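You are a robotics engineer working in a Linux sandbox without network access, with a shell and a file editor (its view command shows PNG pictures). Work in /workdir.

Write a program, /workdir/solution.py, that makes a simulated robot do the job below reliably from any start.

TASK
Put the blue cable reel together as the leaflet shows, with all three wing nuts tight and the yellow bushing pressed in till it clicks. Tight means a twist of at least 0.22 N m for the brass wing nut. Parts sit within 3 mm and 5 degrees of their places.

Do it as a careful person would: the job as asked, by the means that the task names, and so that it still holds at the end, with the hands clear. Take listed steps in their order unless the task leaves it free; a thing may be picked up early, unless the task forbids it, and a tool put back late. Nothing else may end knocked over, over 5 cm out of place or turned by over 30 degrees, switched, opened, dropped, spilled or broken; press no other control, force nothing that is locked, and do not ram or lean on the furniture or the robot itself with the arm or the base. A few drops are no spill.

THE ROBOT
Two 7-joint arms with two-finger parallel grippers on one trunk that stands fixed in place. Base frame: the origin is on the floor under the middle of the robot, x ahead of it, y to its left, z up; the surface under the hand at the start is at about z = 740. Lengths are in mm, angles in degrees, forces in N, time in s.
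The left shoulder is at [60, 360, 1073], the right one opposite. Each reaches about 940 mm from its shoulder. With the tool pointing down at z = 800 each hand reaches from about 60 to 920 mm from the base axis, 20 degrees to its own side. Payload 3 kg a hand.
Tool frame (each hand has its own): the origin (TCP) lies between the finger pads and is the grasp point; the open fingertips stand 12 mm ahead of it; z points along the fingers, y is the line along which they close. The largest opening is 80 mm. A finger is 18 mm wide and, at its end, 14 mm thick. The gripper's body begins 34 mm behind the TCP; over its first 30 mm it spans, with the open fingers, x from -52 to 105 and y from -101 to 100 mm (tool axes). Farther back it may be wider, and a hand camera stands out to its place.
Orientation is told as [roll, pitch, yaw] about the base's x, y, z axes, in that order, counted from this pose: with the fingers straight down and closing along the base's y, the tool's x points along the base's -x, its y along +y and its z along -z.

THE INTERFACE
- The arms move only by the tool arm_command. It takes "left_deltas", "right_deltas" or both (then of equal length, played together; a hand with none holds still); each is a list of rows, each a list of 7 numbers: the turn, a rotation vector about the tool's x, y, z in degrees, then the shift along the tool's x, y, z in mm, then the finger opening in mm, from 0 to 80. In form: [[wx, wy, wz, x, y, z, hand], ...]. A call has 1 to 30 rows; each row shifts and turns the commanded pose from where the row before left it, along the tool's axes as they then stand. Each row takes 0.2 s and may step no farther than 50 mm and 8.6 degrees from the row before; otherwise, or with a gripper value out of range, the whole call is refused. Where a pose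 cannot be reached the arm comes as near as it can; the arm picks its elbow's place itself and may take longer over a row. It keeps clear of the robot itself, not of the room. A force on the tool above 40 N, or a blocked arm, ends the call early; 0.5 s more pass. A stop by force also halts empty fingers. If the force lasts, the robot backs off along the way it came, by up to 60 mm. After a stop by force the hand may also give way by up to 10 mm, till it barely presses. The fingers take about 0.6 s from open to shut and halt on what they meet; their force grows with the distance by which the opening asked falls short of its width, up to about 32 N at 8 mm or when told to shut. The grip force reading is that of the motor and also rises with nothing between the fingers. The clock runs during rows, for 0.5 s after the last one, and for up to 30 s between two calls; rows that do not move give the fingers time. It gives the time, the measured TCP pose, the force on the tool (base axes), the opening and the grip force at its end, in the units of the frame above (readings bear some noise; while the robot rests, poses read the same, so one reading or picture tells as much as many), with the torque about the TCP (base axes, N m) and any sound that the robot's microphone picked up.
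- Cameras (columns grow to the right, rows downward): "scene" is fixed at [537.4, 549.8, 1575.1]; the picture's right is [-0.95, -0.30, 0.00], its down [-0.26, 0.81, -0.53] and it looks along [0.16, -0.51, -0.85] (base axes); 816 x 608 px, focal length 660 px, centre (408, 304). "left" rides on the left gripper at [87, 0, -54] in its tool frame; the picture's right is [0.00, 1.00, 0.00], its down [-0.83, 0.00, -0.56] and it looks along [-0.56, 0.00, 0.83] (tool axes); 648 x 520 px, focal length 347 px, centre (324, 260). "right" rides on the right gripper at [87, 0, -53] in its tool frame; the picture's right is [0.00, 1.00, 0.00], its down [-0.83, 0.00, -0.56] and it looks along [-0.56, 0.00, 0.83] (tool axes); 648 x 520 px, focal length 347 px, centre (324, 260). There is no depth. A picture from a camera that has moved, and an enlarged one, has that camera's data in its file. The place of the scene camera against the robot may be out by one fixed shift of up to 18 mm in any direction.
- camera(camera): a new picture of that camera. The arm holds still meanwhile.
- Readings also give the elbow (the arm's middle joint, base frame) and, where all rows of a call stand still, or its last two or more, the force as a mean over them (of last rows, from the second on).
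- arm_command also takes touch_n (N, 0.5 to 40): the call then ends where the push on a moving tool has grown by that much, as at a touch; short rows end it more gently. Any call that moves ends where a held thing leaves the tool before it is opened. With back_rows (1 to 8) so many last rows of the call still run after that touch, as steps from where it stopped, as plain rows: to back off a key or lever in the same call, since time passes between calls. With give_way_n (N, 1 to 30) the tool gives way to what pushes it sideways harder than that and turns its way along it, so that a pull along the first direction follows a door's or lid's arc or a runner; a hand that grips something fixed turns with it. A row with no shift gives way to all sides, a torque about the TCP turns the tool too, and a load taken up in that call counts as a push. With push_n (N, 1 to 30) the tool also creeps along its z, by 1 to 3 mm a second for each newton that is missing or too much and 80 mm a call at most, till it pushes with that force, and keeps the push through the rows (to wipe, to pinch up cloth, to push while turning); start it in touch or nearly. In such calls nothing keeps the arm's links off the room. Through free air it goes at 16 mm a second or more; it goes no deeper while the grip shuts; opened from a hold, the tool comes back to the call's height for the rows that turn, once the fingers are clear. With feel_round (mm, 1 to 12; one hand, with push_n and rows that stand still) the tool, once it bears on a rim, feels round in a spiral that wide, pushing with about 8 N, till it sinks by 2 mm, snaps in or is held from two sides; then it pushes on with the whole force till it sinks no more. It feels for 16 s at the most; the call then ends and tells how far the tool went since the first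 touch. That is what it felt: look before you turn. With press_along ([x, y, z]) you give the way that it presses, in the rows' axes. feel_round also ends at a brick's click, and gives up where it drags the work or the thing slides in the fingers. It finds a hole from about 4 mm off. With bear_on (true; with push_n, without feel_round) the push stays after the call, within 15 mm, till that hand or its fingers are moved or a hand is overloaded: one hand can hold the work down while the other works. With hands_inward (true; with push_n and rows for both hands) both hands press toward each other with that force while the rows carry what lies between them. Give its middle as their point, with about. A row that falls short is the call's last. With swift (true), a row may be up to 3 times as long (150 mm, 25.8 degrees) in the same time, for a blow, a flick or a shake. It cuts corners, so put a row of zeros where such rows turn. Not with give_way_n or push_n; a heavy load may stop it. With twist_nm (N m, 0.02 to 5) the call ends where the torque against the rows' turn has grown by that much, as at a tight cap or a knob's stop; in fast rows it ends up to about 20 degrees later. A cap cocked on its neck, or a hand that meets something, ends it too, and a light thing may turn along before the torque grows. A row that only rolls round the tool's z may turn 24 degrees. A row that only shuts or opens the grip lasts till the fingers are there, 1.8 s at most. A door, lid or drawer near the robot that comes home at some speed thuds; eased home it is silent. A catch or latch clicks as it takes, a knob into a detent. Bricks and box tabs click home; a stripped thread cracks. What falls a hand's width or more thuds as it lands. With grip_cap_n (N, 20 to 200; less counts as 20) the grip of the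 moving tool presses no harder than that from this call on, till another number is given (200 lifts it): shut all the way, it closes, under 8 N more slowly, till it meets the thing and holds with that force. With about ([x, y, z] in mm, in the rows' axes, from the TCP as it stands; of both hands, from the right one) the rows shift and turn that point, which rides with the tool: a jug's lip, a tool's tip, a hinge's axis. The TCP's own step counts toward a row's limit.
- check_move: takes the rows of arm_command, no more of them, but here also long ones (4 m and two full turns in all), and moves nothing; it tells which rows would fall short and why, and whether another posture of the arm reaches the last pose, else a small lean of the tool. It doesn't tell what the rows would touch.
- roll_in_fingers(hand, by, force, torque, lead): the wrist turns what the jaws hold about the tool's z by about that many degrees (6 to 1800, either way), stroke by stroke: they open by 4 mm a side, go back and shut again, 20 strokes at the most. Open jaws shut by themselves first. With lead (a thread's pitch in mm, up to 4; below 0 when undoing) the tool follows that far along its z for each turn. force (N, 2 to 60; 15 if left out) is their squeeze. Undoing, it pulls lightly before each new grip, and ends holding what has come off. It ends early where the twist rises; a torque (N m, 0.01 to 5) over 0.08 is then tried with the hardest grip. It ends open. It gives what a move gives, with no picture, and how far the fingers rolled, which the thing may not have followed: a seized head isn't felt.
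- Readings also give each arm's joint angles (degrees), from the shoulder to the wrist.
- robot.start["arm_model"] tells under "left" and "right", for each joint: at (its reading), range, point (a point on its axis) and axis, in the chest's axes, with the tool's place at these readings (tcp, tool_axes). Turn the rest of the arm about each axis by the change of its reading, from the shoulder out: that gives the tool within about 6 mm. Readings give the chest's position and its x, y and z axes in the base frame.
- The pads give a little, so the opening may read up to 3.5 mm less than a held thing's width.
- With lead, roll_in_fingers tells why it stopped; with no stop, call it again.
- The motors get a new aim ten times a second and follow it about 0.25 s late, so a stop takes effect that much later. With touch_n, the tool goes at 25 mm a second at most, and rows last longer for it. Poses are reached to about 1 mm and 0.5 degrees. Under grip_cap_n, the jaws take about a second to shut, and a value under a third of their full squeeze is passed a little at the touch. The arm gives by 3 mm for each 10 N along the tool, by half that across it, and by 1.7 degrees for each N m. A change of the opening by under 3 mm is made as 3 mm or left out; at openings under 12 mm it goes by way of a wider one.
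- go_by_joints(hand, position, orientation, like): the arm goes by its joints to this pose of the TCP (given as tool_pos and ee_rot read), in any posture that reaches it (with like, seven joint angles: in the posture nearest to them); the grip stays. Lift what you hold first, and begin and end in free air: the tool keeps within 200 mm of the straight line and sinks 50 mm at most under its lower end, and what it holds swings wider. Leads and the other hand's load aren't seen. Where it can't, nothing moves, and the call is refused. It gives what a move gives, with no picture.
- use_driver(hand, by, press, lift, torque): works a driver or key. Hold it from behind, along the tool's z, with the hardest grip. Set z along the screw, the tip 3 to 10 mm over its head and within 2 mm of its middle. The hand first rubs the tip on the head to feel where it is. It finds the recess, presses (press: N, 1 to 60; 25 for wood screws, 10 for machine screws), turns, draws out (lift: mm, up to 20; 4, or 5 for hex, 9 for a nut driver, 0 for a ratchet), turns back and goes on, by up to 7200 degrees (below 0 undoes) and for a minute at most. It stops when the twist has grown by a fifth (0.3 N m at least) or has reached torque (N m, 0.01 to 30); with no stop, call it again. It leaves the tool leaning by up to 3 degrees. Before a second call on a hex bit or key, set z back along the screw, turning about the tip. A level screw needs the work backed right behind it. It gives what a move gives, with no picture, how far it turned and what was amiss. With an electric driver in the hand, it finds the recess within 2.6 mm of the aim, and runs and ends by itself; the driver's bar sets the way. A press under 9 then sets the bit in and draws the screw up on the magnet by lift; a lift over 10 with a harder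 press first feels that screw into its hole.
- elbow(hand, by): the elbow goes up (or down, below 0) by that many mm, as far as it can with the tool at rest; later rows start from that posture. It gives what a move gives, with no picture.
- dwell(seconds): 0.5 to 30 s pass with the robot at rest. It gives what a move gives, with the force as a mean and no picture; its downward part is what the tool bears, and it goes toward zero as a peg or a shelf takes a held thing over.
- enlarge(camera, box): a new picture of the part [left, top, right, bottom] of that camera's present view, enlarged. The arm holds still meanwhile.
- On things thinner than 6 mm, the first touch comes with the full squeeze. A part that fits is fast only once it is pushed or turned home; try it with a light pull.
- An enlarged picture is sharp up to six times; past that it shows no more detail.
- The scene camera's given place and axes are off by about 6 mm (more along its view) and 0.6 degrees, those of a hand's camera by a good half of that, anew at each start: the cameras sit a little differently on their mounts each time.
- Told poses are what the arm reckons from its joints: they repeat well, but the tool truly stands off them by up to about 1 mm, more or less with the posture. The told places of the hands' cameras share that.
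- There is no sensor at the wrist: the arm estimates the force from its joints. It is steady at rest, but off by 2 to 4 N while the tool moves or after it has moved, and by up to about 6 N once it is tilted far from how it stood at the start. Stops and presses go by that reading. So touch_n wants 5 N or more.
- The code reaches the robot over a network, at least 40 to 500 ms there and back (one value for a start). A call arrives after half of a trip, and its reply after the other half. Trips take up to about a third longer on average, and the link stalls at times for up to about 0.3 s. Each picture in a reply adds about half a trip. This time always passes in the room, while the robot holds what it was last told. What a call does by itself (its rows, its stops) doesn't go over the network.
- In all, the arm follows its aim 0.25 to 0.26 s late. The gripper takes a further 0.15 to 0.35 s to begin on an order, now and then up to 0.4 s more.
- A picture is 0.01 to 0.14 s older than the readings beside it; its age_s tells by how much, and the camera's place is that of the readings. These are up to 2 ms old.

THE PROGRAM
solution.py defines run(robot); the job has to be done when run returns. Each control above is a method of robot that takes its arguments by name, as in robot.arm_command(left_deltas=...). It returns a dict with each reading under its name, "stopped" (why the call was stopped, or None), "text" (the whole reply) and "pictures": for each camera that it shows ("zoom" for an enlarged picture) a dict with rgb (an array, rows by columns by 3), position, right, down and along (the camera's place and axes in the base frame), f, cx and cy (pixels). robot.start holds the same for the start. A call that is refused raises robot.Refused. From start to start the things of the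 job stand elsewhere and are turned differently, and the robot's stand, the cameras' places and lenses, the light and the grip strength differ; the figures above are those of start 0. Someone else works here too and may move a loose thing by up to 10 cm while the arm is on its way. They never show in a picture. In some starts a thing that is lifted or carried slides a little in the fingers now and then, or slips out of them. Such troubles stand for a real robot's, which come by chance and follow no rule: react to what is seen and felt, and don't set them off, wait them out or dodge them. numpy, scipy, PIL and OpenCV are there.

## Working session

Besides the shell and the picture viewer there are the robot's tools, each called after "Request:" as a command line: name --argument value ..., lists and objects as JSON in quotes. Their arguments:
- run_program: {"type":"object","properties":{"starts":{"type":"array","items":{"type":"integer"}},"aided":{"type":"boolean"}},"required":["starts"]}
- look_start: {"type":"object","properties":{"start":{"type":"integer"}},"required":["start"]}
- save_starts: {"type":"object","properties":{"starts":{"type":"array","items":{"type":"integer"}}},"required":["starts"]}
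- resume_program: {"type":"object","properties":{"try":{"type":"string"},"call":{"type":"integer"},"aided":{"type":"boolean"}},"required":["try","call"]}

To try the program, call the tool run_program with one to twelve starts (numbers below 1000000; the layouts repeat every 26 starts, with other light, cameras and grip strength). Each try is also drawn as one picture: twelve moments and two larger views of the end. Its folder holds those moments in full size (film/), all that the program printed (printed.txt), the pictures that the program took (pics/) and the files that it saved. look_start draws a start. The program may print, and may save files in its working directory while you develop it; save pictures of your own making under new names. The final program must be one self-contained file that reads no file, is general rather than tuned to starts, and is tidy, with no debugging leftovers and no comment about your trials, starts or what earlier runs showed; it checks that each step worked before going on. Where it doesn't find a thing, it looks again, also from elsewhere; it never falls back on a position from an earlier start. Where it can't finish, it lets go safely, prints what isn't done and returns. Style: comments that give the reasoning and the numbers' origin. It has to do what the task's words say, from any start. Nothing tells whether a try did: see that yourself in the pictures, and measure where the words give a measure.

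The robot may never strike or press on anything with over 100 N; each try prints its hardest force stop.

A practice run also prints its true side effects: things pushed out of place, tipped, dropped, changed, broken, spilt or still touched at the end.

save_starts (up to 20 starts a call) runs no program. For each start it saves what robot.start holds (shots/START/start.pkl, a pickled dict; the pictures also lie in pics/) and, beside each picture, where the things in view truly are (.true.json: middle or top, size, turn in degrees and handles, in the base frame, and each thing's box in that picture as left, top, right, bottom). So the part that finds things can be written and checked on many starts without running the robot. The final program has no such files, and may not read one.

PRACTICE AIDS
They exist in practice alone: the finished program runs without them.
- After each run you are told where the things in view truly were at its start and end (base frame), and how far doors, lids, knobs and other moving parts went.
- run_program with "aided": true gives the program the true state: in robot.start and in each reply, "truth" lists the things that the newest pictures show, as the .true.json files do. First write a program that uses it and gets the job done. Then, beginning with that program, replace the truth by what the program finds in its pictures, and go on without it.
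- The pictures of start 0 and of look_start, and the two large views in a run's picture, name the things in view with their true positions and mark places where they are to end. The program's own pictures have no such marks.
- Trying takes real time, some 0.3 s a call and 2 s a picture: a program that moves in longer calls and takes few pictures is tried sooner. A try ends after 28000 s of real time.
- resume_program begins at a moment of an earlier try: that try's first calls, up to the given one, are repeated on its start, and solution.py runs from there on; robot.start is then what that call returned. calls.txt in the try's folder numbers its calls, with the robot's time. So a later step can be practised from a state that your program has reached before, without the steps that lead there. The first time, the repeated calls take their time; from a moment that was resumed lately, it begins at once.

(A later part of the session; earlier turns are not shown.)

```bash
cd /workdir; cat src/a_geometry.py src/b_parts.py src/c_vision.py
```

```text
"""Puts the blue cable reel together in the leaflet's order: axle tube, three staves, the other
three staves, upper flange, three wing nuts, bushing.

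Parts are found with the hand cameras, by fitting models of their edges to the pictures. Each one
is looked at just before it is gripped and again in the fingers, is set down by touch, and is
checked in its place. Lengths are in mm, angles in degrees, forces in N and torques in N m. Poses
are 4 x 4 matrices in the base frame.
"""
import collections
import functools
import itertools

import cv2
import numpy as np
from numpy.linalg import inv, norm
from scipy.ndimage import gaussian_filter1d, maximum_filter
from scipy.spatial.transform import Rotation

TABLE = 740.0                               # height of the work surface, as the task gives it
DOWN = np.diag([-1.0, 1.0, -1.0, 1.0])      # the tool at orientation [0, 0, 0]
FINGERTIP = 13.3                            # ahead of the TCP, measured by touching the table


class Stuck(Exception):
    """A step could not be done, retries included."""


# ---------------------------------------------------------------- poses

def nudge(x=0.0, y=0.0, z=0.0, rx=0.0, ry=0.0, rz=0.0):
    """The pose made of a shift and a rotation vector."""
    pose = np.eye(4)
    pose[:3, :3] = Rotation.from_rotvec([rx, ry, rz], degrees=True).as_matrix()
    pose[:3, 3] = x, y, z
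    return pose


def upright(place, z, yaw=0.0):
    return nudge(place[0], place[1], z, rz=yaw)


def at_height(pose, z):
    return nudge(z=z - pose[2, 3]) @ pose


def apply(pose, points):
    return points @ pose[:3, :3].T + pose[:3, 3]


def unit(angle):
    """Level unit vectors at these headings."""
    angle = np.radians(angle)
    return np.stack([np.cos(angle), np.sin(angle), 0 * angle], -1)


def heading(vector):
    return np.degrees(np.arctan2(vector[1], vector[0]))


def wrap(angle, period=360.0):
    return (angle + period / 2) % period - period / 2


def turn_of(pose):
    return Rotation.from_matrix(pose[:3, :3]).as_rotvec(degrees=True)


def tilt(pose):
    """Angle between a pose's z and the vertical, whichever way it points."""
    return np.degrees(np.arccos(min(abs(pose[2, 2]), 1.0)))


def apart(a, b):
    """Level distance between two poses."""
    return norm(a[:2, 3] - b[:2, 3])


def grid(span, step, axes=np.eye(3)[:2]):
    """Shifts on a square grid along two axes."""
    ticks = np.arange(-(span // step), span // step + 1) * step
    return np.array(list(itertools.product(ticks, ticks))) @ axes


# ---------------------------------------------------------------- the parts' shapes
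# Sizes were measured in close pictures of the parts. Each part's frame has its origin in the
# middle of its foot and z up. An edge is an array with one row for each sample: point, tangent,
# outward direction, and the mix of red, green and blue that is higher inside than outside.

BLUE = np.array([-1.0, 0.0, 1.0])
YELLOW = np.array([0.5, 0.5, -1.0])
PALE = np.array([0.0, 0.0, 1.0])            # bare steel has more blue than wood or the flanges
LIGHT = np.full(3, 0.5)
ANY = np.zeros(3)                           # for edges whose contrast depends on the background
UP = np.array([0.0, 0.0, 1.0])


def edge(points, tangents, outward, tint):
    return np.hstack(np.broadcast_arrays(np.reshape(points, (-1, 3)), tangents, outward, tint))


def arc(radius, z, angles, tint, centre=0.0):
    return edge(centre + radius * unit(angles) + z * UP, unit(angles + 90), unit(angles), tint)


def line(start, end, count, outward, tint):
    start, end = np.asarray(start, float), np.asarray(end, float)
    points = start + np.outer((np.arange(count) + 0.5) / count, end - start)
    return edge(points, (end - start) / norm(end - start), outward, tint)


def around(count):
    return np.arange(count) * 360.0 / count


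def facing(eye, radius, count, centre=0.0):
    """Headings round an upright cylinder: those that face the eye, and the others."""
    angles = around(count)
    near = unit(angles) @ (eye - centre) > radius
    return angles[near], angles[~near]


def flanks(eye, radius, low, high, count, tint, centre=0.0):
    """The two outlines of an upright cylinder as the eye sees it."""
    offset = (eye - centre)[:2]
    spread = np.degrees(np.arccos(radius / max(norm(offset), radius)))
    sides = unit(heading(offset) + np.array([-spread, spread]))
    return np.vstack([line(centre + radius * side + low * UP, centre + radius * side + high * UP,
                           count, side, tint) for side in sides])


def in_ring(points, inner, outer, low, high, centre=(0.0, 0.0)):
    radius = np.hypot(points[..., 0] - centre[0], points[..., 1] - centre[1])
    return (radius >= inner) & (radius < outer) & (points[..., 2] > low) & (points[..., 2] < high)


class Rod:
    """A tie rod of the lower flange. Its last 15 mm are bright thread with a tapered tip."""
    name, radius, height, symmetry = "tie rod", 3.0, 122.0, 0

    @staticmethod
    def edges(eye, centre=np.zeros(3)):
        towards = heading(eye - centre)
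        return np.vstack([flanks(eye, 3, 112, 119, 6, PALE, centre),
                          arc(2, 122, towards + np.linspace(130, 230, 6), PALE, centre)])

    @staticmethod
    def solid(points):
        return in_ring(points, 0, 3, 0, 120)


class LowerFlange:
    """Its x points at one of the three rods; the six staves' slots lie 30 degrees off the rods."""
    name, radius, height, symmetry = "lower flange", 120.0, 122.0, 120
    crown = np.vstack([arc(120, 10, around(180), BLUE), arc(75.7, 10, around(60), -PALE)])
    rods = 54 * unit(around(3))

    @classmethod
    def edges(cls, eye):
        # The groove is dark. Its outer wall's chamfer is lit only where it faces the eye.
        angles = around(60) + 3
        steepness = (unit(angles) @ eye - 76) / eye[2]
        return np.vstack([
            arc(120, 8.2, facing(eye, 120, 72)[1], BLUE),
            arc(75.7, 14, angles[steepness < -0.25], -PALE),
            arc(77.3, 16.7, angles[steepness > 0], -PALE),
            arc(65.7, 16.7, heading(eye) + np.linspace(75, 285, 30), PALE),
            arc(7.6, 30, around(12), -BLUE),                                # the spigot's dark end
            *[Rod.edges(eye, rod) for rod in cls.rods],
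            *[arc(3, 107.3, heading(eye - rod) + np.linspace(-30, 30, 3), PALE, rod) for rod in cls.rods]])

    @classmethod
    def solid(cls, points):
        rods = np.any([Rod.solid(points - rod) for rod in cls.rods], 0)
        return rods | in_ring(points, 0, 120, 0, 8) | in_ring(points, 0, 12, 0, 27)


class UpperFlange:
    """Its x points at one of the three holes."""
    name, radius, height, symmetry = "upper flange", 120.0, 31.0, 120
    crown = arc(120, 15, around(180), BLUE)

    @staticmethod
    def edges(eye):
        return np.vstack([
            arc(120, 16.5, facing(eye, 120, 90)[1], BLUE),
            arc(17, 31, around(30), -PALE),                                 # the collar's bore
            arc(22.6, 31, heading(eye) + np.linspace(-55, 55, 12), PALE),
            *[arc(4, 15, around(12), -PALE, rod) for rod in LowerFlange.rods]])

    @staticmethod
    def solid(points):
        return in_ring(points, 17, 120, 8, 15) | in_ring(points, 17, 22.6, 0, 31)


class Tube:
    name, radius, height, symmetry = "axle tube", 16.0, 91.0, 0
    crown = np.vstack([arc(16, 91, around(30), PALE), arc(13, 91, around(30), -PALE)])

    @classmethod
    def edges(cls, eye):
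        return np.vstack([cls.crown, flanks(eye, 16, 10, 85, 12, ANY),
                          arc(16, 0, heading(eye) + np.linspace(-60, 60, 12), ANY)])

    @staticmethod
    def solid(points):
        return in_ring(points, 13, 16, 0, 91)


class Stave:
    """A sector of the barrel. Its origin is in the middle of the wall and its x points outward."""
    name, radius, height, symmetry = "stave", 36.0, 95.0, 360
    axis = np.array([-71.5, 0.0, 0.0])
    inner, outer, half = 68.0, 75.0, 28.25
    crown = np.vstack([arc(outer, 95, np.linspace(-27, 27, 20), LIGHT, axis),
                       arc(inner, 95, np.linspace(-27, 27, 20), -LIGHT, axis)])

    @classmethod
    def edges(cls, eye):
        angles = np.linspace(-26, 26, 18)
        found = [arc(radius, z, angles[::step], ANY, cls.axis)
                 for radius in (cls.inner, cls.outer) for z, step in ((95, 1), (0, 2))]
        for sign in (-1, 1):
            along = unit(sign * (cls.half + 90))
            a, b = (cls.axis + radius * unit(sign * cls.half) for radius in (cls.inner, cls.outer))
            found += [line(a + z * UP, b + z * UP, 5, along, ANY) for z in (0, 95)]
            found += [line(corner + 5 * UP, corner + 95 * UP, 12, along, ANY) for corner in (a, b)]
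        back = flanks(eye, cls.outer, 5, 95, 12, ANY, cls.axis)
        return np.vstack([*found, back[back[:, 6] > np.cos(np.radians(cls.half))]])

    @classmethod
    def solid(cls, points):
        points = points - cls.axis
        return (in_ring(points, cls.inner, cls.outer, 0, 95)
                & (abs(points[..., 1]) < points[..., 0] * np.tan(np.radians(cls.half))))


class Nut:
    """Its x runs along the wings."""
    name, radius, height, symmetry = "wing nut", 17.0, 19.0, 180
    crown = np.vstack([arc(7.5, 8, around(20), YELLOW), arc(3.35, 8, around(12), -LIGHT)])
    wing = np.array([(7.5, 2.0), (11.8, 2.5), (16.9, 10.7), (17.1, 15.5), (16.1, 18.6), (10.0, 18.4),
                     (5.7, 8.0)])           # outline of a wing: distance from the axis, height

    @classmethod
    def edges(cls, eye):
        near, far = facing(eye, 7.5, 24)
        found = [arc(3.35, 8.1, around(14), -LIGHT), arc(7.5, 0, near, YELLOW), arc(7.5, 8.1, far, YELLOW),
                 flanks(eye, 7.5, 1, 7, 3, YELLOW)]
        for end, side in itertools.product((-1, 1), repeat=2):
            corners = np.array([(end * x, side * 1.7, z) for x, z in cls.wing[1:]])
            for a, b in zip(corners, corners[1:]):
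                outward = end * np.cross([0, 1, 0], b - a) / norm(b - a)
                # An edge is part of the outline where just one of its two faces is seen.
                rim_seen, face_seen = outward @ (eye - a) > 0, side * (eye - a)[1] > 0
                if rim_seen != face_seen:
                    found.append(line(a, b, int(norm(b - a) / 2) + 1,
                                      [0, side, 0] if rim_seen else outward, YELLOW))
        return np.vstack(found)

    @staticmethod
    def solid(points):
        x, y, z = np.moveaxis(abs(points), -1, 0)
        wings = (y < 1.7) & (x < 17) & (x > 2.5 + 0.41 * z) & (z > 1.6 * x - 16.4) & (z < 18.5)
        return wings & (points[..., 2] > 2) | in_ring(points, 3.35, 7.5, 0, 8.1)


class Bushing:
    name, radius, height, symmetry = "bushing", 21.0, 22.0, 0
    crown = np.vstack([arc(20.5, 21, around(40), YELLOW), arc(9, 21, around(20), -LIGHT)])

    @staticmethod
    def edges(eye):
        return np.vstack([arc(9, 22, around(24), -LIGHT), arc(20, 22, facing(eye, 20, 40)[1], YELLOW),
                          arc(15.6, 0, heading(eye) + np.linspace(-45, 45, 10), YELLOW),
                          flanks(eye, 21, 13, 20, 4, YELLOW)])

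    @staticmethod
    def solid(points):
        return in_ring(points, 9, 15.6, 0, 22) | in_ring(points, 9, 21, 11.7, 21)


def in_hand(points, opening, margin=0.0):
    """Which points of the tool's frame lie in the fingers, their slanting links or the body."""
    x, z = points[..., 0], points[..., 2]
    y = abs(points[..., 1]) - opening / 2
    fingers = ((abs(x) < 9 + margin) & (z < FINGERTIP + margin) & (y > -margin)
               & (y < 14 + margin + np.maximum(-z - 2, 0)) & (y > -z - 18 - margin))
    body = (x > -52 - margin) & (x < 105 + margin) & (abs(points[..., 1]) < 101 + margin)
    return np.where(z < -34 + margin, body, fingers)


# ---------------------------------------------------------------- seeing

class View:
    """One picture of a hand camera, with the hand's state when it was taken."""

    def __init__(self, picture, arm):
        self.arm, self.tool, self.opening = arm, arm.pose, arm.width
        self.told = nudge(*picture["position"])
        axes = np.transpose([picture["right"], picture["down"], picture["along"]])
        self.told[:3, :3] = Rotation.from_matrix(axes).as_matrix()
        self.focal = picture["f"]
        self.centre = np.array([picture["cx"], picture["cy"]]) - 0.5
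        self.rgb = np.asarray(picture["rgb"], np.float32)
        self.slopes = {}

    @property
    def pose(self):
        return self.told @ self.arm.mount

    def pixels(self, points):
        """Where points of the camera's frame appear."""
        return points[..., :2] / np.maximum(points[..., 2:], 1.0) * self.focal + self.centre

    def on_plane(self, pixels, z):
        rays = np.append((pixels - self.centre) / self.focal, np.ones((len(pixels), 1)), 1) @ self.pose[:3, :3].T
        return self.pose[:3, 3] + rays * (z - self.pose[2, 3]) / np.minimum(rays[:, 2:], -1e-3)

    def project(self, to_camera, edges):
        """Pixels of edge samples, and the edges' outward normals in the picture."""
        at, ahead, outside = (self.pixels(apply(to_camera, edges[:, :3] + 0.1 * step))
                              for step in (0, edges[:, 3:6], edges[:, 6:9]))
        normals = (ahead - at) @ [[0, 1], [-1, 0]]
        normals *= np.where(np.sum(normals * (outside - at), 1, keepdims=True) < 0, -1, 1)
        return at, normals / (norm(normals, axis=1, keepdims=True) + 1e-9)

    def inside(self, pixels, border):
        return np.all((pixels > border) & (pixels < np.array(self.rgb.shape[1::-1]) - 1 - border), -1)

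    def visible_edges(self, part, pose, others=()):
        """The part's edge samples that neither it, the fingers nor the other parts hide."""
        eye = apply(inv(pose), self.pose[:3, 3])
        edges = part.edges(eye)
        edges = edges[self.inside(self.pixels(apply(inv(self.pose) @ pose, edges[:, :3])), 4)]
        if not len(edges):
            return edges
        sight = eye - edges[:, :3]
        length = norm(sight, axis=1)[:, None]
        # Lines of sight are sampled up to 45 mm short of the lens, where the hand's own body begins.
        steps = np.minimum(np.r_[1.5:12:1.5, 12:length.max():4], length - 45) / length
        rays = edges[:, None, :3] + sight[:, None] * steps[..., None]
        hidden = part.solid(rays)
        in_tool = apply(inv(self.tool) @ pose, rays)
        hidden |= in_hand(in_tool, self.opening, 1.0) & (in_tool[..., 2] > -33)
        for other, other_pose in others:
            hidden |= other.solid(apply(inv(other_pose) @ pose, rays))
        return edges[~hidden.any(1)]

    def sample(self, image, pixels):
        pixels = pixels.astype(np.float32)
        return cv2.remap(image, pixels[..., 0], pixels[..., 1], cv2.INTER_LINEAR, borderMode=cv2.BORDER_REPLICATE)

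    def slope(self, blur):
        """Colour gradients along columns and rows, per pixel."""
        if blur not in self.slopes:
            smooth = cv2.GaussianBlur(self.rgb, (0, 0), blur)
            self.slopes[blur] = np.gradient(smooth, axis=(1, 0))
        return self.slopes[blur]

    def match(self, to_camera, edges, reach):
        """For each sample the best edge within reach (pixels): its place, normal and strength."""
        at, normals = self.project(to_camera, edges)
        steps = np.arange(-reach - 2.5, reach + 2.6, 0.5)
        across = at[:, None] + normals[:, None] * steps[:, None]
        along = (normals @ [[0, 1], [-1, 0]])[:, None]
        profile = np.mean([self.sample(self.rgb, across + k * along) for k in (-2, -1, 0, 1, 2)], 0)
        strength = contrast(2 * gaussian_filter1d(profile, 1.6, axis=1, order=1), edges[:, None, 9:])[:, 4:-4]
        before, middle, after = strength[:, :-2], strength[:, 1:-1], strength[:, 2:]
        peaks = np.where((middle >= before) & (middle > after), np.maximum(middle, 0), 0)
        best = np.arange(len(at)), np.argmax(np.sqrt(peaks) / (1 + (steps[5:-5] / reach) ** 2), 1)
        a, b, c = before[best], middle[best], after[best]
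        offset = steps[5:-5][best[1]] + np.clip(0.25 * (a - c) / np.minimum(a - 2 * b + c, -1e-6), -0.5, 0.5)
        return at + normals * offset[:, None], normals, peaks[best]


FAINT = 1.5     # grey levels per pixel: about the steepest slope that grain and wood figure make


def contrast(slopes, tints):
    """How well outward colour slopes suit the edges' tints."""
    return np.where(tints.any(-1), -np.sum(slopes * tints, -1), norm(slopes, axis=-1))


def search(part, view, seeds, shifts, others=()):
    """Of all seed poses moved by all shifts, the one whose edges lie best on the picture's."""
    camera = inv(view.pose)
    best, best_score = seeds[0], -np.inf
    # The blur is matched to the grid's pitch, so that no edge falls between two tries.
    pitch = norm(shifts[1] - shifts[0]) * view.focal / norm((camera @ seeds[0])[:3, 3] + camera[:3, :3] @ UP * part.height / 2)
    blur = float(np.clip(round(pitch) / 2, 1, 5))
    by_column, by_row = view.slope(blur)
    for seed in seeds:
        edges = view.visible_edges(part, seed, others)
        if len(edges) < 8:
            continue
        normals = view.project(camera @ seed, edges)[1]
        pixels = view.pixels(apply(camera @ seed, edges[:, :3]) + (shifts @ camera[:3, :3].T)[:, None])
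        slopes = view.sample(by_column, pixels) * normals[:, :1] + view.sample(by_row, pixels) * normals[:, 1:]
        along = view.sample(by_column, pixels) * normals[:, 1:] - view.sample(by_row, pixels) * normals[:, :1]
        strength = contrast(slopes, edges[:, 9:]) - np.where(edges[:, 9:].any(1), 0, norm(along, axis=-1))
        scores = np.mean(strength / (abs(strength) + norm(along, axis=-1) + 4 * FAINT / blur), 1)
        if scores.max() > best_score:
            best, best_score = nudge(*shifts[scores.argmax()]) @ seed, scores.max()
    return best


def solve(views, edge_sets, to_camera, sigma):
    """Robust least squares: the parameters that lay the edges on the pictures.

    to_camera(parameters, i) is the part's pose in the camera of view i, and sigma tells how far
    each parameter may be from zero. Also returns the share of samples that met an edge.
    """
    sigma = np.maximum(sigma, 1e-3)
    values = np.zeros(len(sigma))
    used = [i for i, edges in enumerate(edge_sets) if len(edges)]
    if sum(map(len, edge_sets)) < 8:
        return values, 0.0
    for reach in (14, 10, 8, 6, 4, 3, 2, 2) if views[0].arm.doubt > 1 else (6, 4, 3, 2, 2):
        matches = {i: views[i].match(to_camera(values, i), edge_sets[i], reach) for i in used}
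        strength = np.concatenate([matches[i][2] for i in used])

        def misses(trial):
            return np.concatenate([np.sum((views[i].pixels(apply(to_camera(trial, i), edge_sets[i][:, :3]))
                                           - matches[i][0]) * matches[i][1], 1) for i in used])

        start = misses(values)
        jacobian = np.transpose([(misses(values + 0.01 * axis) - start) / 0.01 for axis in np.eye(len(sigma))])
        step = np.zeros(len(sigma))
        for _ in range(8):
            weights = strength / (strength + 2 * FAINT) / (1 + ((start + jacobian @ step) * 3 / reach) ** 2) ** 2
            step = -np.linalg.solve(jacobian.T @ (jacobian * weights[:, None]) + np.diag(sigma ** -2.0),
                                    jacobian.T @ (weights * start) + values / sigma ** 2)
        values = values + step
    return values, np.mean((abs(misses(values)) < 1.2) & (strength > 2 * FAINT))


def fit(part, view, pose, sigma, others=(), frame=None):
    """Refines a pose. sigma: its freedom along and about the axes of frame (the part's own if none)."""
    frame = pose if frame is None else frame
    camera, local = inv(view.pose) @ frame, inv(frame) @ pose
    values, share = solve([view], [view.visible_edges(part, pose, others)],
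                          lambda trial, _: camera @ nudge(*trial) @ local, sigma)
    return frame @ nudge(*values) @ local, share


def calibrate(views, pose):
    """Finds the error of the camera's mount from views of the lower flange from several sides.

    The task gives that error as about 3 mm and 0.3 degrees, and the arm's own as up to 1 mm.
    """
    arm = views[0].arm
    sigma = [5, 5, 10] + [4, 4, 4, 0.4, 0.4, 0.4] + [0.2, 0.2, 0.2] * len(views)
    cameras = [inv(view.told) for view in views]

    def to_camera(values, i):
        return (inv(arm.mount @ nudge(*values[3:9])) @ cameras[i] @ nudge(*values[9 + 3 * i:12 + 3 * i])
                @ pose @ nudge(*values[:2], rz=values[2]))

    edge_sets = [view.visible_edges(LowerFlange, pose) for view in views]
    values, share = solve(views, edge_sets, to_camera, sigma)
    arm.mount, arm.doubt = arm.mount @ nudge(*values[3:9]), 0.3
    return pose @ nudge(*values[:2], rz=values[2]), share


REGION = np.array([(450, -560), (980, 560)])    # the part of the table that the hands can reach


def scan(part, views, floor, count):
    """The likeliest places of an upright part: its crown is slid over plan views at its height."""
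    z = floor + part.crown[0, 2]
    xs, ys = np.meshgrid(*(np.arange(*ends, dtype=float) for ends in REGION.T), indexing="ij")
    plane = np.stack([xs, ys, np.full_like(xs, z)], -1)
    tints = np.unique(part.crown[:, 9:], axis=0)
    fields = np.zeros((len(tints), 2, *xs.shape), np.float32)
    for view in views:
        pixels = view.pixels(apply(inv(view.pose), plane))
        plan = cv2.GaussianBlur(view.sample(view.rgb, pixels), (0, 0), 1.2)
        for field, tint in zip(fields, tints):
            slope = np.array(np.gradient(plan @ tint))
            field -= slope / (norm(slope, axis=0) + 4 * FAINT) * view.inside(pixels, 3)
    half = int(part.radius) + 2
    best, best_yaw = np.full(xs.shape, -np.inf), np.zeros(xs.shape)
    for yaw in around(60) if part is Stave else [0]:
        turn = nudge(rz=yaw)
        cells = np.round(apply(turn, part.crown[:, :3])[:, :2]).astype(int) + half
        score = 0
        for field, tint in zip(fields, tints):
            mine = (part.crown[:, 9:] == tint).all(1)
            for axis in (0, 1):
                kernel = np.zeros((2 * half + 1, 2 * half + 1), np.float32)
                np.add.at(kernel, tuple(cells[mine].T), apply(turn, part.crown[mine, 6:9])[:, axis])
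                score = score + cv2.filter2D(field[axis], -1, kernel, borderType=cv2.BORDER_CONSTANT)
        best_yaw[score > best] = yaw
        best = np.maximum(best, score)
    peaks = np.argwhere((best == maximum_filter(best, half)) & (best > 0.08 * len(part.crown)))
    peaks = sorted(map(tuple, peaks), key=lambda cell: -best[cell])[:count]
    return [upright(plane[cell], floor, best_yaw[cell]) for cell in peaks]


def locate(part, view, guess, span, spread=180, others=()):
    """Finds a standing part within span of a guess and spread of its yaw: its pose and fit."""
    spread, step, doubt = min(spread, part.symmetry / 2), 8 if part is Nut else 3, view.arm.doubt
    seeds = [guess @ nudge(rz=yaw) for yaw in np.arange(-(spread // step), spread // step + 1) * step]
    sigma = 5, 5, doubt, doubt / 10, doubt / 10, 10 if part.symmetry else 0
    pose, share = max((fit(part, view, start, sigma, others) for start in
                       (guess, search(part, view, seeds, grid(span, max(span / 12, 0.8)), others))),
                      key=lambda result: result[1])
    return upright(pose[:3, 3], guess[2, 3], heading(pose[:3, 0])), share
```

```bash
cd /workdir; cat src/d_arm.py; cat dev/wrap.py; cat mk.sh
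```

```text
# ---------------------------------------------------------------- moving

CRUISE = 975.0      # TCP height at which even a held stave clears the rods and the finished reel
REACH = 800.0       # level reach from a shoulder with the fingers down, from the task's figures


def hand_pose(place, yaw, lean=np.zeros(3)):
    """The tool pointing down at a yaw, then leaned by a level rotation vector. The camera looks along the yaw."""
    return nudge(*place, *lean) @ nudge(rz=yaw) @ DOWN


def yaw_and_lean(tool):
    """The inverse of hand_pose."""
    axis = np.cross(UP, -tool[:3, 2])
    lean = axis / (norm(axis) + 1e-12) * tilt(tool)
    return heading((nudge(0, 0, 0, *-lean) @ tool @ DOWN)[:3, 0]), lean


class Arm:
    def __init__(self, robot, side):
        self.robot, self.side = robot, side
        self.outward = 1 if side == "left" else -1
        self.shoulder = nudge(60, 360 * self.outward, 1073)
        self.mount = np.eye(4)              # the camera's true place against its told one
        self.doubt = 4.0                    # how far that may be out, until it is calibrated
        self.grip = 80.0
        self.note(robot.start)
        self.aim = self.pose                # where the next row starts from

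    def note(self, reply):
        self.pose = nudge(*reply[self.side + "_tool_pos"])
        self.pose[:3, :3] = Rotation.from_euler("xyz", reply[self.side + "_ee_rot"], degrees=True).as_matrix()
        self.pose = self.pose @ DOWN
        self.width = reply[self.side + "_grip_width"]
        self.force = np.array(reply[self.side + "_force"])
        self.torque = np.array(reply[self.side + "_ft_torque"])

    def wrist(self, tool):
        """The last joint's angle from the middle of its range: it follows the yaw less the arm's bearing."""
        bearing = heading(tool[:3, 3] - self.shoulder[:3, 3])
        return wrap(yaw_and_lean(tool)[0] - bearing + 45 * self.outward)

    def path(self, start, goal, step, turn):
        """Poses on a straight line, turning the way round that avoids the wrist's stop."""
        (yaw, lean), (goal_yaw, goal_lean) = yaw_and_lean(start), yaw_and_lean(goal)
        swing = self.wrist(goal) - self.wrist(start)
        swing += wrap(goal_yaw - yaw - swing)
        shift = goal[:3, 3] - start[:3, 3]
        count = int(max(norm(shift) / step, np.hypot(swing, norm(goal_lean - lean)) / turn) - 1e-6) + 1
        return [hand_pose(start[:3, 3] + shift * part, yaw + swing * part, lean + (goal_lean - lean) * part)
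                for part in np.arange(1, count + 1) / count]

    def rows(self, poses):
        steps = [inv(a) @ b for a, b in zip([self.aim] + poses, poses)]
        return [[*np.round([*turn_of(step), *step[:3, 3]], 4).tolist(), float(self.grip)] for step in steps]

    def command(self, rows, **options):
        """Plays rows; the reply's text covers all the calls that this takes."""
        text = ""
        for first in range(0, len(rows), 30):
            reply = self.robot.arm_command(**{self.side + "_deltas": rows[first:first + 30]}, **options)
            self.note(reply)
            text += reply["text"]
            if reply["stopped"] or "out of reach" in reply["text"]:
                break
        return {**reply, "text": text}

    def move(self, goal=None, grip=None, step=45.0, turn=8.0, rest=0, **options):
        """A straight move, followed by rest rows. Returns the robot's reply."""
        goal = self.aim if goal is None else goal
        self.grip = self.grip if grip is None else grip
        way = inv(self.aim) @ goal
        reply = self.command(self.rows(self.path(self.aim, goal, step, turn) + [goal] * rest), **options)
        miss = inv(goal) @ self.pose
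        if reply["stopped"] or "out of reach" in reply["text"] or "push_n" in options:
            self.aim = self.pose
        elif norm(way[:3, 3]) > 3 or norm(turn_of(way)) > 3:
            # Part of the miss is lasting, more so after a long way; the next move makes up for that part.
            self.aim = goal @ nudge(*miss[:3, 3] * (0.8 if norm(way[:3, 3]) > 60 else 0.35), *0.3 * turn_of(miss))
        else:
            self.aim = goal
        return reply

    def go(self, goal, **options):
        """A move through free air, which has to arrive."""
        reply = self.move(goal, **options)
        if norm(self.pose[:3, 3] - goal[:3, 3]) > 6 or norm(turn_of(inv(goal) @ self.pose)) > 4:
            if "left the tool" in reply["text"]:
                raise Dropped
            raise Stuck(f"the {self.side} hand did not get to {goal[:3, 3].round()}: {reply['stopped'] or 'out of reach'}")

    def rise(self, z=CRUISE):
        if self.pose[2, 3] < z - 3:
            self.go(at_height(self.aim, z))

    def travel(self, goal, grip=None, z=CRUISE):
        """Up, across and down, so that the hand passes over everything on the table."""
        z = max(z, goal[2, 3]) if goal[2, 3] < z - 30 or goal[2, 3] > z else goal[2, 3]
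        self.rise(min(z, CRUISE))
        self.go(at_height(goal, z), grip=grip, rest=1)
        if goal[2, 3] < z:
            self.go(goal, rest=1)

    def reaches(self, *goals):
        """Whether the hand can go through these poses in turn, clear of the robot itself."""
        poses = []
        for start, goal in zip([self.aim, *goals], goals):
            poses += self.path(start, goal, 400, 75)
        return "fall short" not in self.robot.check_move(**{self.side + "_deltas": self.rows(poses)[:30]})["text"]

        self.move(grip=opening, rest=2)

    def look(self):
        return View(self.robot.camera(camera=self.side)["pictures"][self.side], self)

    def within_reach(self, tool, slack=30):
        """The pose, drawn in towards the shoulder if need be."""
        offset = (tool - self.shoulder)[:2, 3]
        return nudge(*offset * min((REACH - slack) / norm(offset) - 1, 0)) @ tool

    def park(self):
        self.travel(hand_pose((480, 400 * self.outward, 1000), 0))


class Dropped(Exception):
    """The part is no longer in the fingers."""




# ================= DEV WRAPPER =================
import pickle as _pk, sys as _sys, traceback as _tb, time as _time
np.set_printoptions(precision=1,suppress=True,linewidth=220)
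_S=dict(n=0,truth={},views=[],fits=[])
_NAMES={'lower flange':'lower reel flange','upper flange':'upper reel flange','axle tube':'axle tube','stave':'barrel stave','wing nut':'brass wing nut','bushing':'axle bushing'}
def _d(T): return '%s y%.1f t%.1f'%(T[:3,3],heading(T[:3,0]),tilt(T))
def _who(k=2):
    f=_sys._getframe(k); out=[]
    while f and len(out)<2:
        n=f.f_code.co_name
        if n not in('move','go','command','set_grip','rise','travel','<listcomp>','<lambda>','w','look','<genexpr>') and not n.startswith('_'): out.append(n)
        f=f.f_back
    return '<'.join(out)
class _Robot:
    def __init__(s,r): s.r=r; s.start=r.start; s.Refused=r.Refused
    def __getattr__(s,name):
        def w(**kw):
            r=getattr(s.r,name)(**kw); _S['n']+=1; _S['last']=r
            if name=='camera': _S['truth']=r.get('truth',[])
            if name=='check_move' and 'fall short' in r['text']: print(_S['n'],'check',r['text'][:170].replace('\n',' '))
            return r
        return w
_cmd=Arm.command
def _command(s,rows,**kw):
    r=_cmd(s,rows,**kw)
    extra=[l for l in r['text'].split('\n') if not l.startswith(('t:','left_','right_','chest','left joints','right joints'))]
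    y,l=yaw_and_lean(s.pose)
    print(_S['n'],s.side[0],_who(),s.pose[:3,3],'y%.1f l%.1f'%(y,norm(l)),'f',s.force,'m%.2f'%s.torque[2],'w',s.width,'q7 %d'%r[s.side+'_joint angles'][6],'t%d'%r['t'],' '.join(extra)[:260])
    return r
Arm.command=_command
_look=Arm.look
def _lk(s):
    v=_look(s); v.n=_S['n']; v.truth=_S['truth']
    _S['views'].append(dict(n=v.n,side=s.side,tool=v.tool,opening=v.opening,truth=v.truth,who=_who(),mount=s.mount)); return v
Arm.look=_lk
def _err(part,T,v):
    ts=[t for t in getattr(v,'truth',[]) if t['name']==_NAMES.get(part.name)]
    if not ts: return ''
    c=apply(T,np.array([-3.9 if part is Stave else 0,0,part.height/2])); t=min(ts,key=lambda t:norm(c-t['centre']))
    ye=wrap(heading(T[:3,0])-t['yaw']-(90 if part is Stave else 0),part.symmetry) if part.symmetry else 0
    return 'ERR %s y%.1f truetilt %s'%(c-t['centre'],ye,t.get('tilt'))
_fit=fit
def fit(part,view,pose,sigma,others=(),frame=None):
    T,sh=_fit(part,view,pose,sigma,others,frame); who=_who(); views=[view]
    if _S['fits'] and _S['fits'][-1]['views']==[view.n] and abs(_S['fits'][-1]['T']-T).max()<.3: return T,sh
    _S['fits'].append(dict(part=part.name,views=[v.n for v in views],T=T,T0=pose,share=sh,who=who,others=[(p.name,q) for p,q in others]))
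    print('    fit',who,part.name,[v.n for v in views],'%.2f'%sh,_d(T),_err(part,T,views[-1]),('inhand %s %s'%((inv(frame)@T)[:3,3],turn_of(inv(frame)@T@inv(pose)@frame)) if frame is not None else ''))
    return T,sh
_cal=calibrate
def calibrate(views,pose):
    T,sh=_cal(views,pose); m=views[0].arm.mount
    print('    CAL',views[0].arm.side,'%.2f'%sh,m[:3,3],np.round(turn_of(m),2).tolist(),_d(T),_err(LowerFlange,T,views[-1])); _S['mount_'+views[0].arm.side]=m
    return T,sh
_run=run
def run(robot):
    try: _run(_Robot(robot))
    except Exception: _tb.print_exc(file=_sys.stdout)
    _S.pop('last',None); _pk.dump(_S,open('log.pkl','wb'))
#!/bin/bash
cd /workdir; if [ "$1" = final ]; then cat src/[a-e]*.py > solution.py; else cat src/[a-e]*.py dev/wrap.py $2 > solution.py; fi; python3 -m py_compile solution.py && wc -l solution.py
```

```bash
cd /workdir; sed -n 1,290p src/e_job.py
```

```text
# ---------------------------------------------------------------- the job

class Comb:
    """The stand that the staves come in; only ever an obstacle. Its x is the staves' x."""
    name, radius, height = "comb", 138.0, 24.0

    @staticmethod
    def solid(points):
        return (abs(points[..., 0]) < 97) & (abs(points[..., 1]) < 102) & (abs(points[..., 2] - 12) < 12)


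class Thing:
    def __init__(self, part, pose):
        self.part, self.pose = part, pose


@functools.lru_cache(None)
def cloud(part):
    """Points that fill a part, close enough together to catch a rod."""
    across, up = np.arange(-part.radius, part.radius + 1, 3.0), np.arange(part.height - 0.5, 0, -4.0)
    points = np.stack(np.meshgrid(across, across, up), -1).reshape(-1, 3)
    return points[part.solid(points)]


def is_clear(tool, opening, obstacles, margin=4.0):
    """Whether the hand, and the room behind it, is clear of the obstacles."""
    return not any(in_hand(apply(inv(tool) @ pose, cloud(part)), opening, margin).any()
                   for part, pose in obstacles if apart(pose, tool) < part.radius + 170)


# For each part: the opening to come with, the width read when it is held, the height of the grip
# over its foot, and the opening at which to let go of it among its neighbours.
Grip = collections.namedtuple("Grip", "opening width height release")
GRIPS = {Tube: Grip(56, 31.8, 83, 44), Stave: Grip(30, 7.2, 92, 20), UpperFlange: Grip(70, 44.8, 29.5, 60),
         Nut: Grip(30, 13.6, 15.5, 24), Bushing: Grip(64, 39.0, 26, 48)}

# The least share of a part's edges that has to be met in a picture. Wrong places meet about half.
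SURE = {LowerFlange: 0.55, UpperFlange: 0.6, Tube: 0.6, Stave: 0.62, Nut: 0.45, Bushing: 0.65, Rod: 0.4}


def grasps(part):
    """Poses of the tool in the part's frame, each with its cost."""
    above = GRIPS[part].height * UP
    if part is Stave:
        # Off the middle, or leaning, the hand gets to the back of the comb too.
        return [(nudge(*Stave.axis) @ nudge(rz=offset) @ hand_pose(above - Stave.axis, yaw, (along, across, 0)),
                 abs(offset) * 3 + abs(along) * 6 + abs(across) * 20)
                for yaw in (-90, 90) for offset in (0, -10, 10) for along in (0, -8, 8, -15, 15)
                for across in (0, -3, -6, 3, 6)]
    if part is Nut:
        # The pads hold the hub; the wings fit between them up to 30 degrees askew.
        return [(hand_pose(above, yaw + askew), abs(askew) * 10) for yaw in (0, 180) for askew in (0, -18, 18)]
    return [(hand_pose(above, yaw), 0) for yaw in around(12)]


def leaning_grasps(part):
    """For a small part under the reel's rim: the hand leans 22 degrees towards its camera."""
    yaws = around(24) if part is Bushing else [90 * k + askew for k in range(4) for askew in (0, -22, 22)]
    return [(hand_pose((GRIPS[part].height + 1.5) * UP, yaw, 22 * unit(yaw - 90)), 0) for yaw in yaws]


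class Assembly:
    def __init__(self, robot):
        self.left, self.right = self.arms = Arm(robot, "left"), Arm(robot, "right")
        self.reel = None        # pose of the lower flange
        self.fitted = []        # (part, pose in the lower flange's frame) of all that is in place
        self.loose = []         # the things on the table

    # ---- what is where

    def arm_for(self, pose):
        """The hand on that side of the reel, with the other one out of its way."""
        arm, other = self.arms if pose[1, 3] > 0 else self.arms[::-1]
        if other.pose[1, 3] * other.outward < 350 or other.pose[2, 3] < CRUISE:
            other.park()
        return arm

    def on_reel(self):
        return [(part, self.reel @ pose) for part, pose in self.fitted]

    def obstacles(self, but=None):
        return ([(LowerFlange, self.reel)] + self.on_reel()
                + [(thing.part, thing.pose) for thing in self.loose if thing is not but])

    def things(self, part):
        return [thing for thing in self.loose if thing.part is part]

    def look_round(self, arm, place):
        """Two pictures of the table round a place: from the robot's side, and from the arm's own."""
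        views = []
        for yaw, back in ((0, 110), (-80 * arm.outward, 130)):
            arm.travel(arm.within_reach(hand_pose((*(place - back * unit(yaw)[:2]), 1015), yaw), 60), grip=80)
            views.append(arm.look())
        return views

    @staticmethod
    def detect(part, views, count):
        """Up to count standing parts of a kind, the surest first."""
        floor = TABLE + 8 * (part is Stave)     # the comb's base is 8 mm thick
        found = []
        for guess in scan(part, views, floor, count + (1 if part.radius > 100 else 3)):
            # Each picture is fitted on its own, as the cameras need not be calibrated yet. From
            # afar a model is too small to tell anything.
            near = sorted((view for view in views if apart(view.pose, guess) < 300 + part.radius * 1.5
                           and len(view.visible_edges(part, guess)) > 40), key=lambda view: apart(view.pose, guess))
            fits = [locate(part, view, guess, 10, 6 if part is Stave else 180) for view in near[:3]]
            if fits:
                fits.sort(key=lambda item: -item[1])
                found.append((fits[0][0], np.mean([share for _, share in fits[:2]])))
        poses = []
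        for pose, share in sorted(found, key=lambda item: -item[1]):
            if share > SURE[part] and all(apart(pose, other) > part.radius for other in poses):
                poses.append(pose)
        return poses[:count]

    def survey(self):
        """Finds all parts, looking from more places for as long as one is missing."""
        wanted = {LowerFlange: 1, UpperFlange: 1, Tube: 1, Stave: 6, Nut: 3, Bushing: 1}
        found = {part: [] for part in wanted}
        views = []
        for x, y in ((710, 230), (780, 120), (720, 350)):
            for side in (-1, 1):
                views += self.look_round(self.arm_for(nudge(y=side)), np.array([x, side * y]))
            found = {part: found[part] if len(found[part]) == count else self.detect(part, views, count)
                     for part, count in wanted.items()}
            missing = [part.name for part, count in wanted.items() if len(found[part]) < count]
            if not missing:
                break
        else:
            raise Stuck("could not find every " + ", ".join(missing))
        self.reel = found.pop(LowerFlange)[0]
        self.loose = [Thing(part, pose) for part, poses in found.items() for pose in poses]
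        middle = np.mean(found[Stave], 0)
        self.loose.append(Thing(Comb, upright(middle[:3, 3] - 4 * middle[:3, 0], TABLE, heading(middle[:3, 0]))))
        self.stave_side = nudge(y=middle[1, 3])

    def find_again(self, arm, thing):
        """Looks for a thing that is not where it was; others of its kind do not count."""
        others = [pose for part, pose in self.obstacles(thing) if part is thing.part]
        views = []
        for shift in ((0, 0), (70, 0), (0, 120), (0, -120)):
            views += self.look_round(arm, thing.pose[:2, 3] + shift)
            for pose in self.detect(thing.part, views, len(others) + 1):
                if all(apart(pose, other) > 20 for other in others):
                    thing.pose = pose
                    return
        raise Stuck(f"lost the {thing.part.name}")

    def top_flange(self):
        """The flange by which the reel is seen from above, and its pose in the reel's frame."""
        return next((item for item in self.fitted if item[0] is UpperFlange), (LowerFlange, np.eye(4)))

    def see_reel(self, view, held=(), close=False):
        """Updates the reel's pose from a picture. False if it is not about where it was.

        From close by too little of it is seen to search for it; then it is only trimmed.
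        """
        part, local = self.top_flange()
        others = [item for item in self.on_reel() if item[0] is not part] + list(held)
        if close:
            pose, share = fit(part, view, self.reel @ local, (0.5, 0.5, 0.3, 0, 0, 0.1), others)
        else:
            pose, share = locate(part, view, self.reel @ local, 12, 9, others)
        if share > SURE[part]:
            self.reel = at_height(pose @ inv(local), TABLE)
        return share > SURE[part] - 0.2 * close

    def look_at_reel(self, arm, yaw=0.0, z=CRUISE):
        """Finds the reel anew from straight above, also if it has been moved."""
        for _ in range(3):
            arm.travel(arm.within_reach(hand_pose((*(self.reel[:3, 3] - 40 * unit(yaw))[:2], z), yaw)))
            view = arm.look()
            if self.see_reel(view):
                return view
            part, local = self.top_flange()
            for guess in scan(part, [view], TABLE + local[2, 3], 2):
                if apart(guess, self.reel) < 150:
                    yaw_before = heading((self.reel @ local)[:3, 0])
                    pose = locate(part, view, guess @ nudge(rz=yaw_before), 12)[0]
                    self.reel = at_height(pose @ inv(local), TABLE)
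                    break
            z += 25
        raise Stuck("lost sight of the reel")

    # ---- getting ready

    def best_place(self):
        """Where the reel is in reach of both hands and leaves the most room round the other parts."""
        stave_arm, other_arm = self.arms if self.stave_side[1, 3] > 0 else self.arms[::-1]
        room = {Nut: 115, Bushing: 75}      # from the rim, for the hand's body beside them

        def cost(place):
            # The farthest stave stands 72 mm beyond the middle.
            total = (3 * max(apart(place, stave_arm.shoulder) - (REACH - 85), 0)
                     + 3 * max(apart(place, other_arm.shoulder) - (REACH - 35), 0) + 0.03 * apart(place, self.reel))
            way = np.linspace(self.reel[:2, 3], place[:2, 3], 10)
            for thing in self.loose:
                points = apply(thing.pose, cloud(thing.part)[::7])[:, :2]
                gaps = norm(points[:, None] - way, axis=2).min(0) - LowerFlange.radius
                total += 50 * max(min(12, gaps[0] - 2) - gaps.min(), 0)
                if thing.part in room:
                    total += max(room[thing.part] - apart(place, thing.pose) + LowerFlange.radius, 0) / 2
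            return total

        # No nearer than x = 670, where the arms still have room to work side by side.
        return min((upright((x, y), TABLE) for x in range(670, 810, 5) for y in range(-60, 81, 5)), key=cost)

    def draw_reel_near(self):
        """Slides the lower flange into the hands' common reach by one of its rods."""
        arm = self.arm_for(self.stave_side)
        for _ in range(3):
            self.look_at_reel(arm)
            shift = (self.best_place() - self.reel)[:3, 3]
            if norm(shift) < 12:
                return
            # Drawn by the leading rod, the flange follows without turning.
            rod = max(apply(self.reel, LowerFlange.rods), key=lambda rod: rod @ shift)
            yaw = heading(rod - self.reel[:3, 3])
            tool = min((hand_pose(rod + 100 * UP, yaw + flip) for flip in (0, 180)), key=lambda t: abs(arm.wrist(t)))
            arm.travel(at_height(tool, TABLE + 150), grip=36)
            before = self.reel
            if not self.see_reel(arm.look()):
                continue
            tool = self.reel @ inv(before) @ tool
            arm.go(at_height(tool, TABLE + 150))
            if not arm.move(tool, step=8, touch_n=8)["stopped"]:
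                arm.set_grip(0)
                if arm.width > 3:
                    arm.move(nudge(*shift) @ arm.aim, step=8, touch_n=12)
                    self.reel = nudge(*(arm.pose - tool)[:2, 3]) @ self.reel
                arm.set_grip(30)
        self.look_at_reel(arm)

    def calibrate_cameras(self):
        for arm in (self.arm_for(nudge(y=-self.stave_side[1, 3])), None):
            arm = arm or self.arm_for(self.stave_side)
            views = [self.look_at_reel(arm, yaw * arm.outward, z) for yaw, z in ((55, 950), (-25, 975), (-110, 930), (-190, 960))]
            self.reel, share = calibrate(views, self.reel)
            if share < SURE[LowerFlange]:
                raise Stuck(f"the {arm.side} camera's pictures do not agree")

    # ---- taking a part

    def choose_grasp(self, arm, thing, options, targets=()):
        """The best grasp that is clear and in reach, both where the thing is and at one of the targets."""
        grip, obstacles = GRIPS[thing.part], self.obstacles(thing)
        ranked = []
        for (grasp, cost), target in itertools.product(options, targets or [None]):
            tools = [pose @ grasp for pose in (thing.pose, target) if pose is not None]
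            # The wrist joint, 210 mm behind the TCP, is what has to be within the arm's reach.
            stretch = max(apart(tool @ nudge(z=-210), arm.shoulder) for tool in tools) - REACH
            wrist = max(abs(arm.wrist(tool)) for tool in tools)
            if stretch < 12 and wrist < 170:
                ranked.append((cost + 10 * max(stretch + 8, 0) + wrist / 3 + 5 * max(wrist - 145, 0), grasp, target, tools))
        tries = 0
        for _, grasp, target, tools in sorted(ranked, key=lambda item: item[0]):
            if is_clear(tools[0], grip.opening, obstacles) and all(is_clear(tool, grip.release, obstacles, 1) for tool in tools[1:]):
                if arm.reaches(*[at_height(tool, z) for tool in tools for z in (CRUISE, tool[2, 3], CRUISE)]):
                    return grasp, target
                tries += 1
                if tries > 12:
                    break
        return None, None

    def grip(self, arm, thing, grasp):
        """Looks closely and grips. False if the thing was not there; its pose is then found anew."""
        part, grip = thing.part, GRIPS[thing.part]
        opening = 50 if part is Nut and abs(grasp[0, 1]) > 0.8 else grip.opening       # across the wings
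        # Beside the reel a leaning hand has to come in along its fingers.
        way = UP if part is Stave else -(thing.pose @ grasp)[:3, 2]
        hover = nudge(*way * (32 + part.height - grip.height)) @ thing.pose @ grasp
        arm.travel(nudge(*way * (CRUISE - hover[2, 3]) / way[2]) @ hover, grip=opening)
        arm.go(hover, rest=2)
        view = arm.look()
        pose, share = locate(part, view, thing.pose, 12, 16)
        if part is Stave:       # it may lean in the comb
            pose, share = fit(part, view, pose, (2, 2, 0.3, 0.3, 1.5, 3))
        if share > SURE[part]:
            thing.pose = pose
            tool = pose @ grasp
            if is_clear(tool, opening, self.obstacles(thing), 1):
                arm.go(nudge(*way * (18 + part.height - grip.height)) @ tool)
                if not arm.move(tool, step=5, rest=1, touch_n=8)["stopped"]:
                    arm.set_grip(0)
                    if opening > grip.opening and arm.width > 25 or abs(arm.width - grip.width) < 3:
                        return True
                    arm.set_grip(opening)
        arm.go(nudge(*way * (CRUISE - arm.pose[2, 3]) / way[2]) @ arm.aim)
        self.find_again(arm, thing)
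        return False
```

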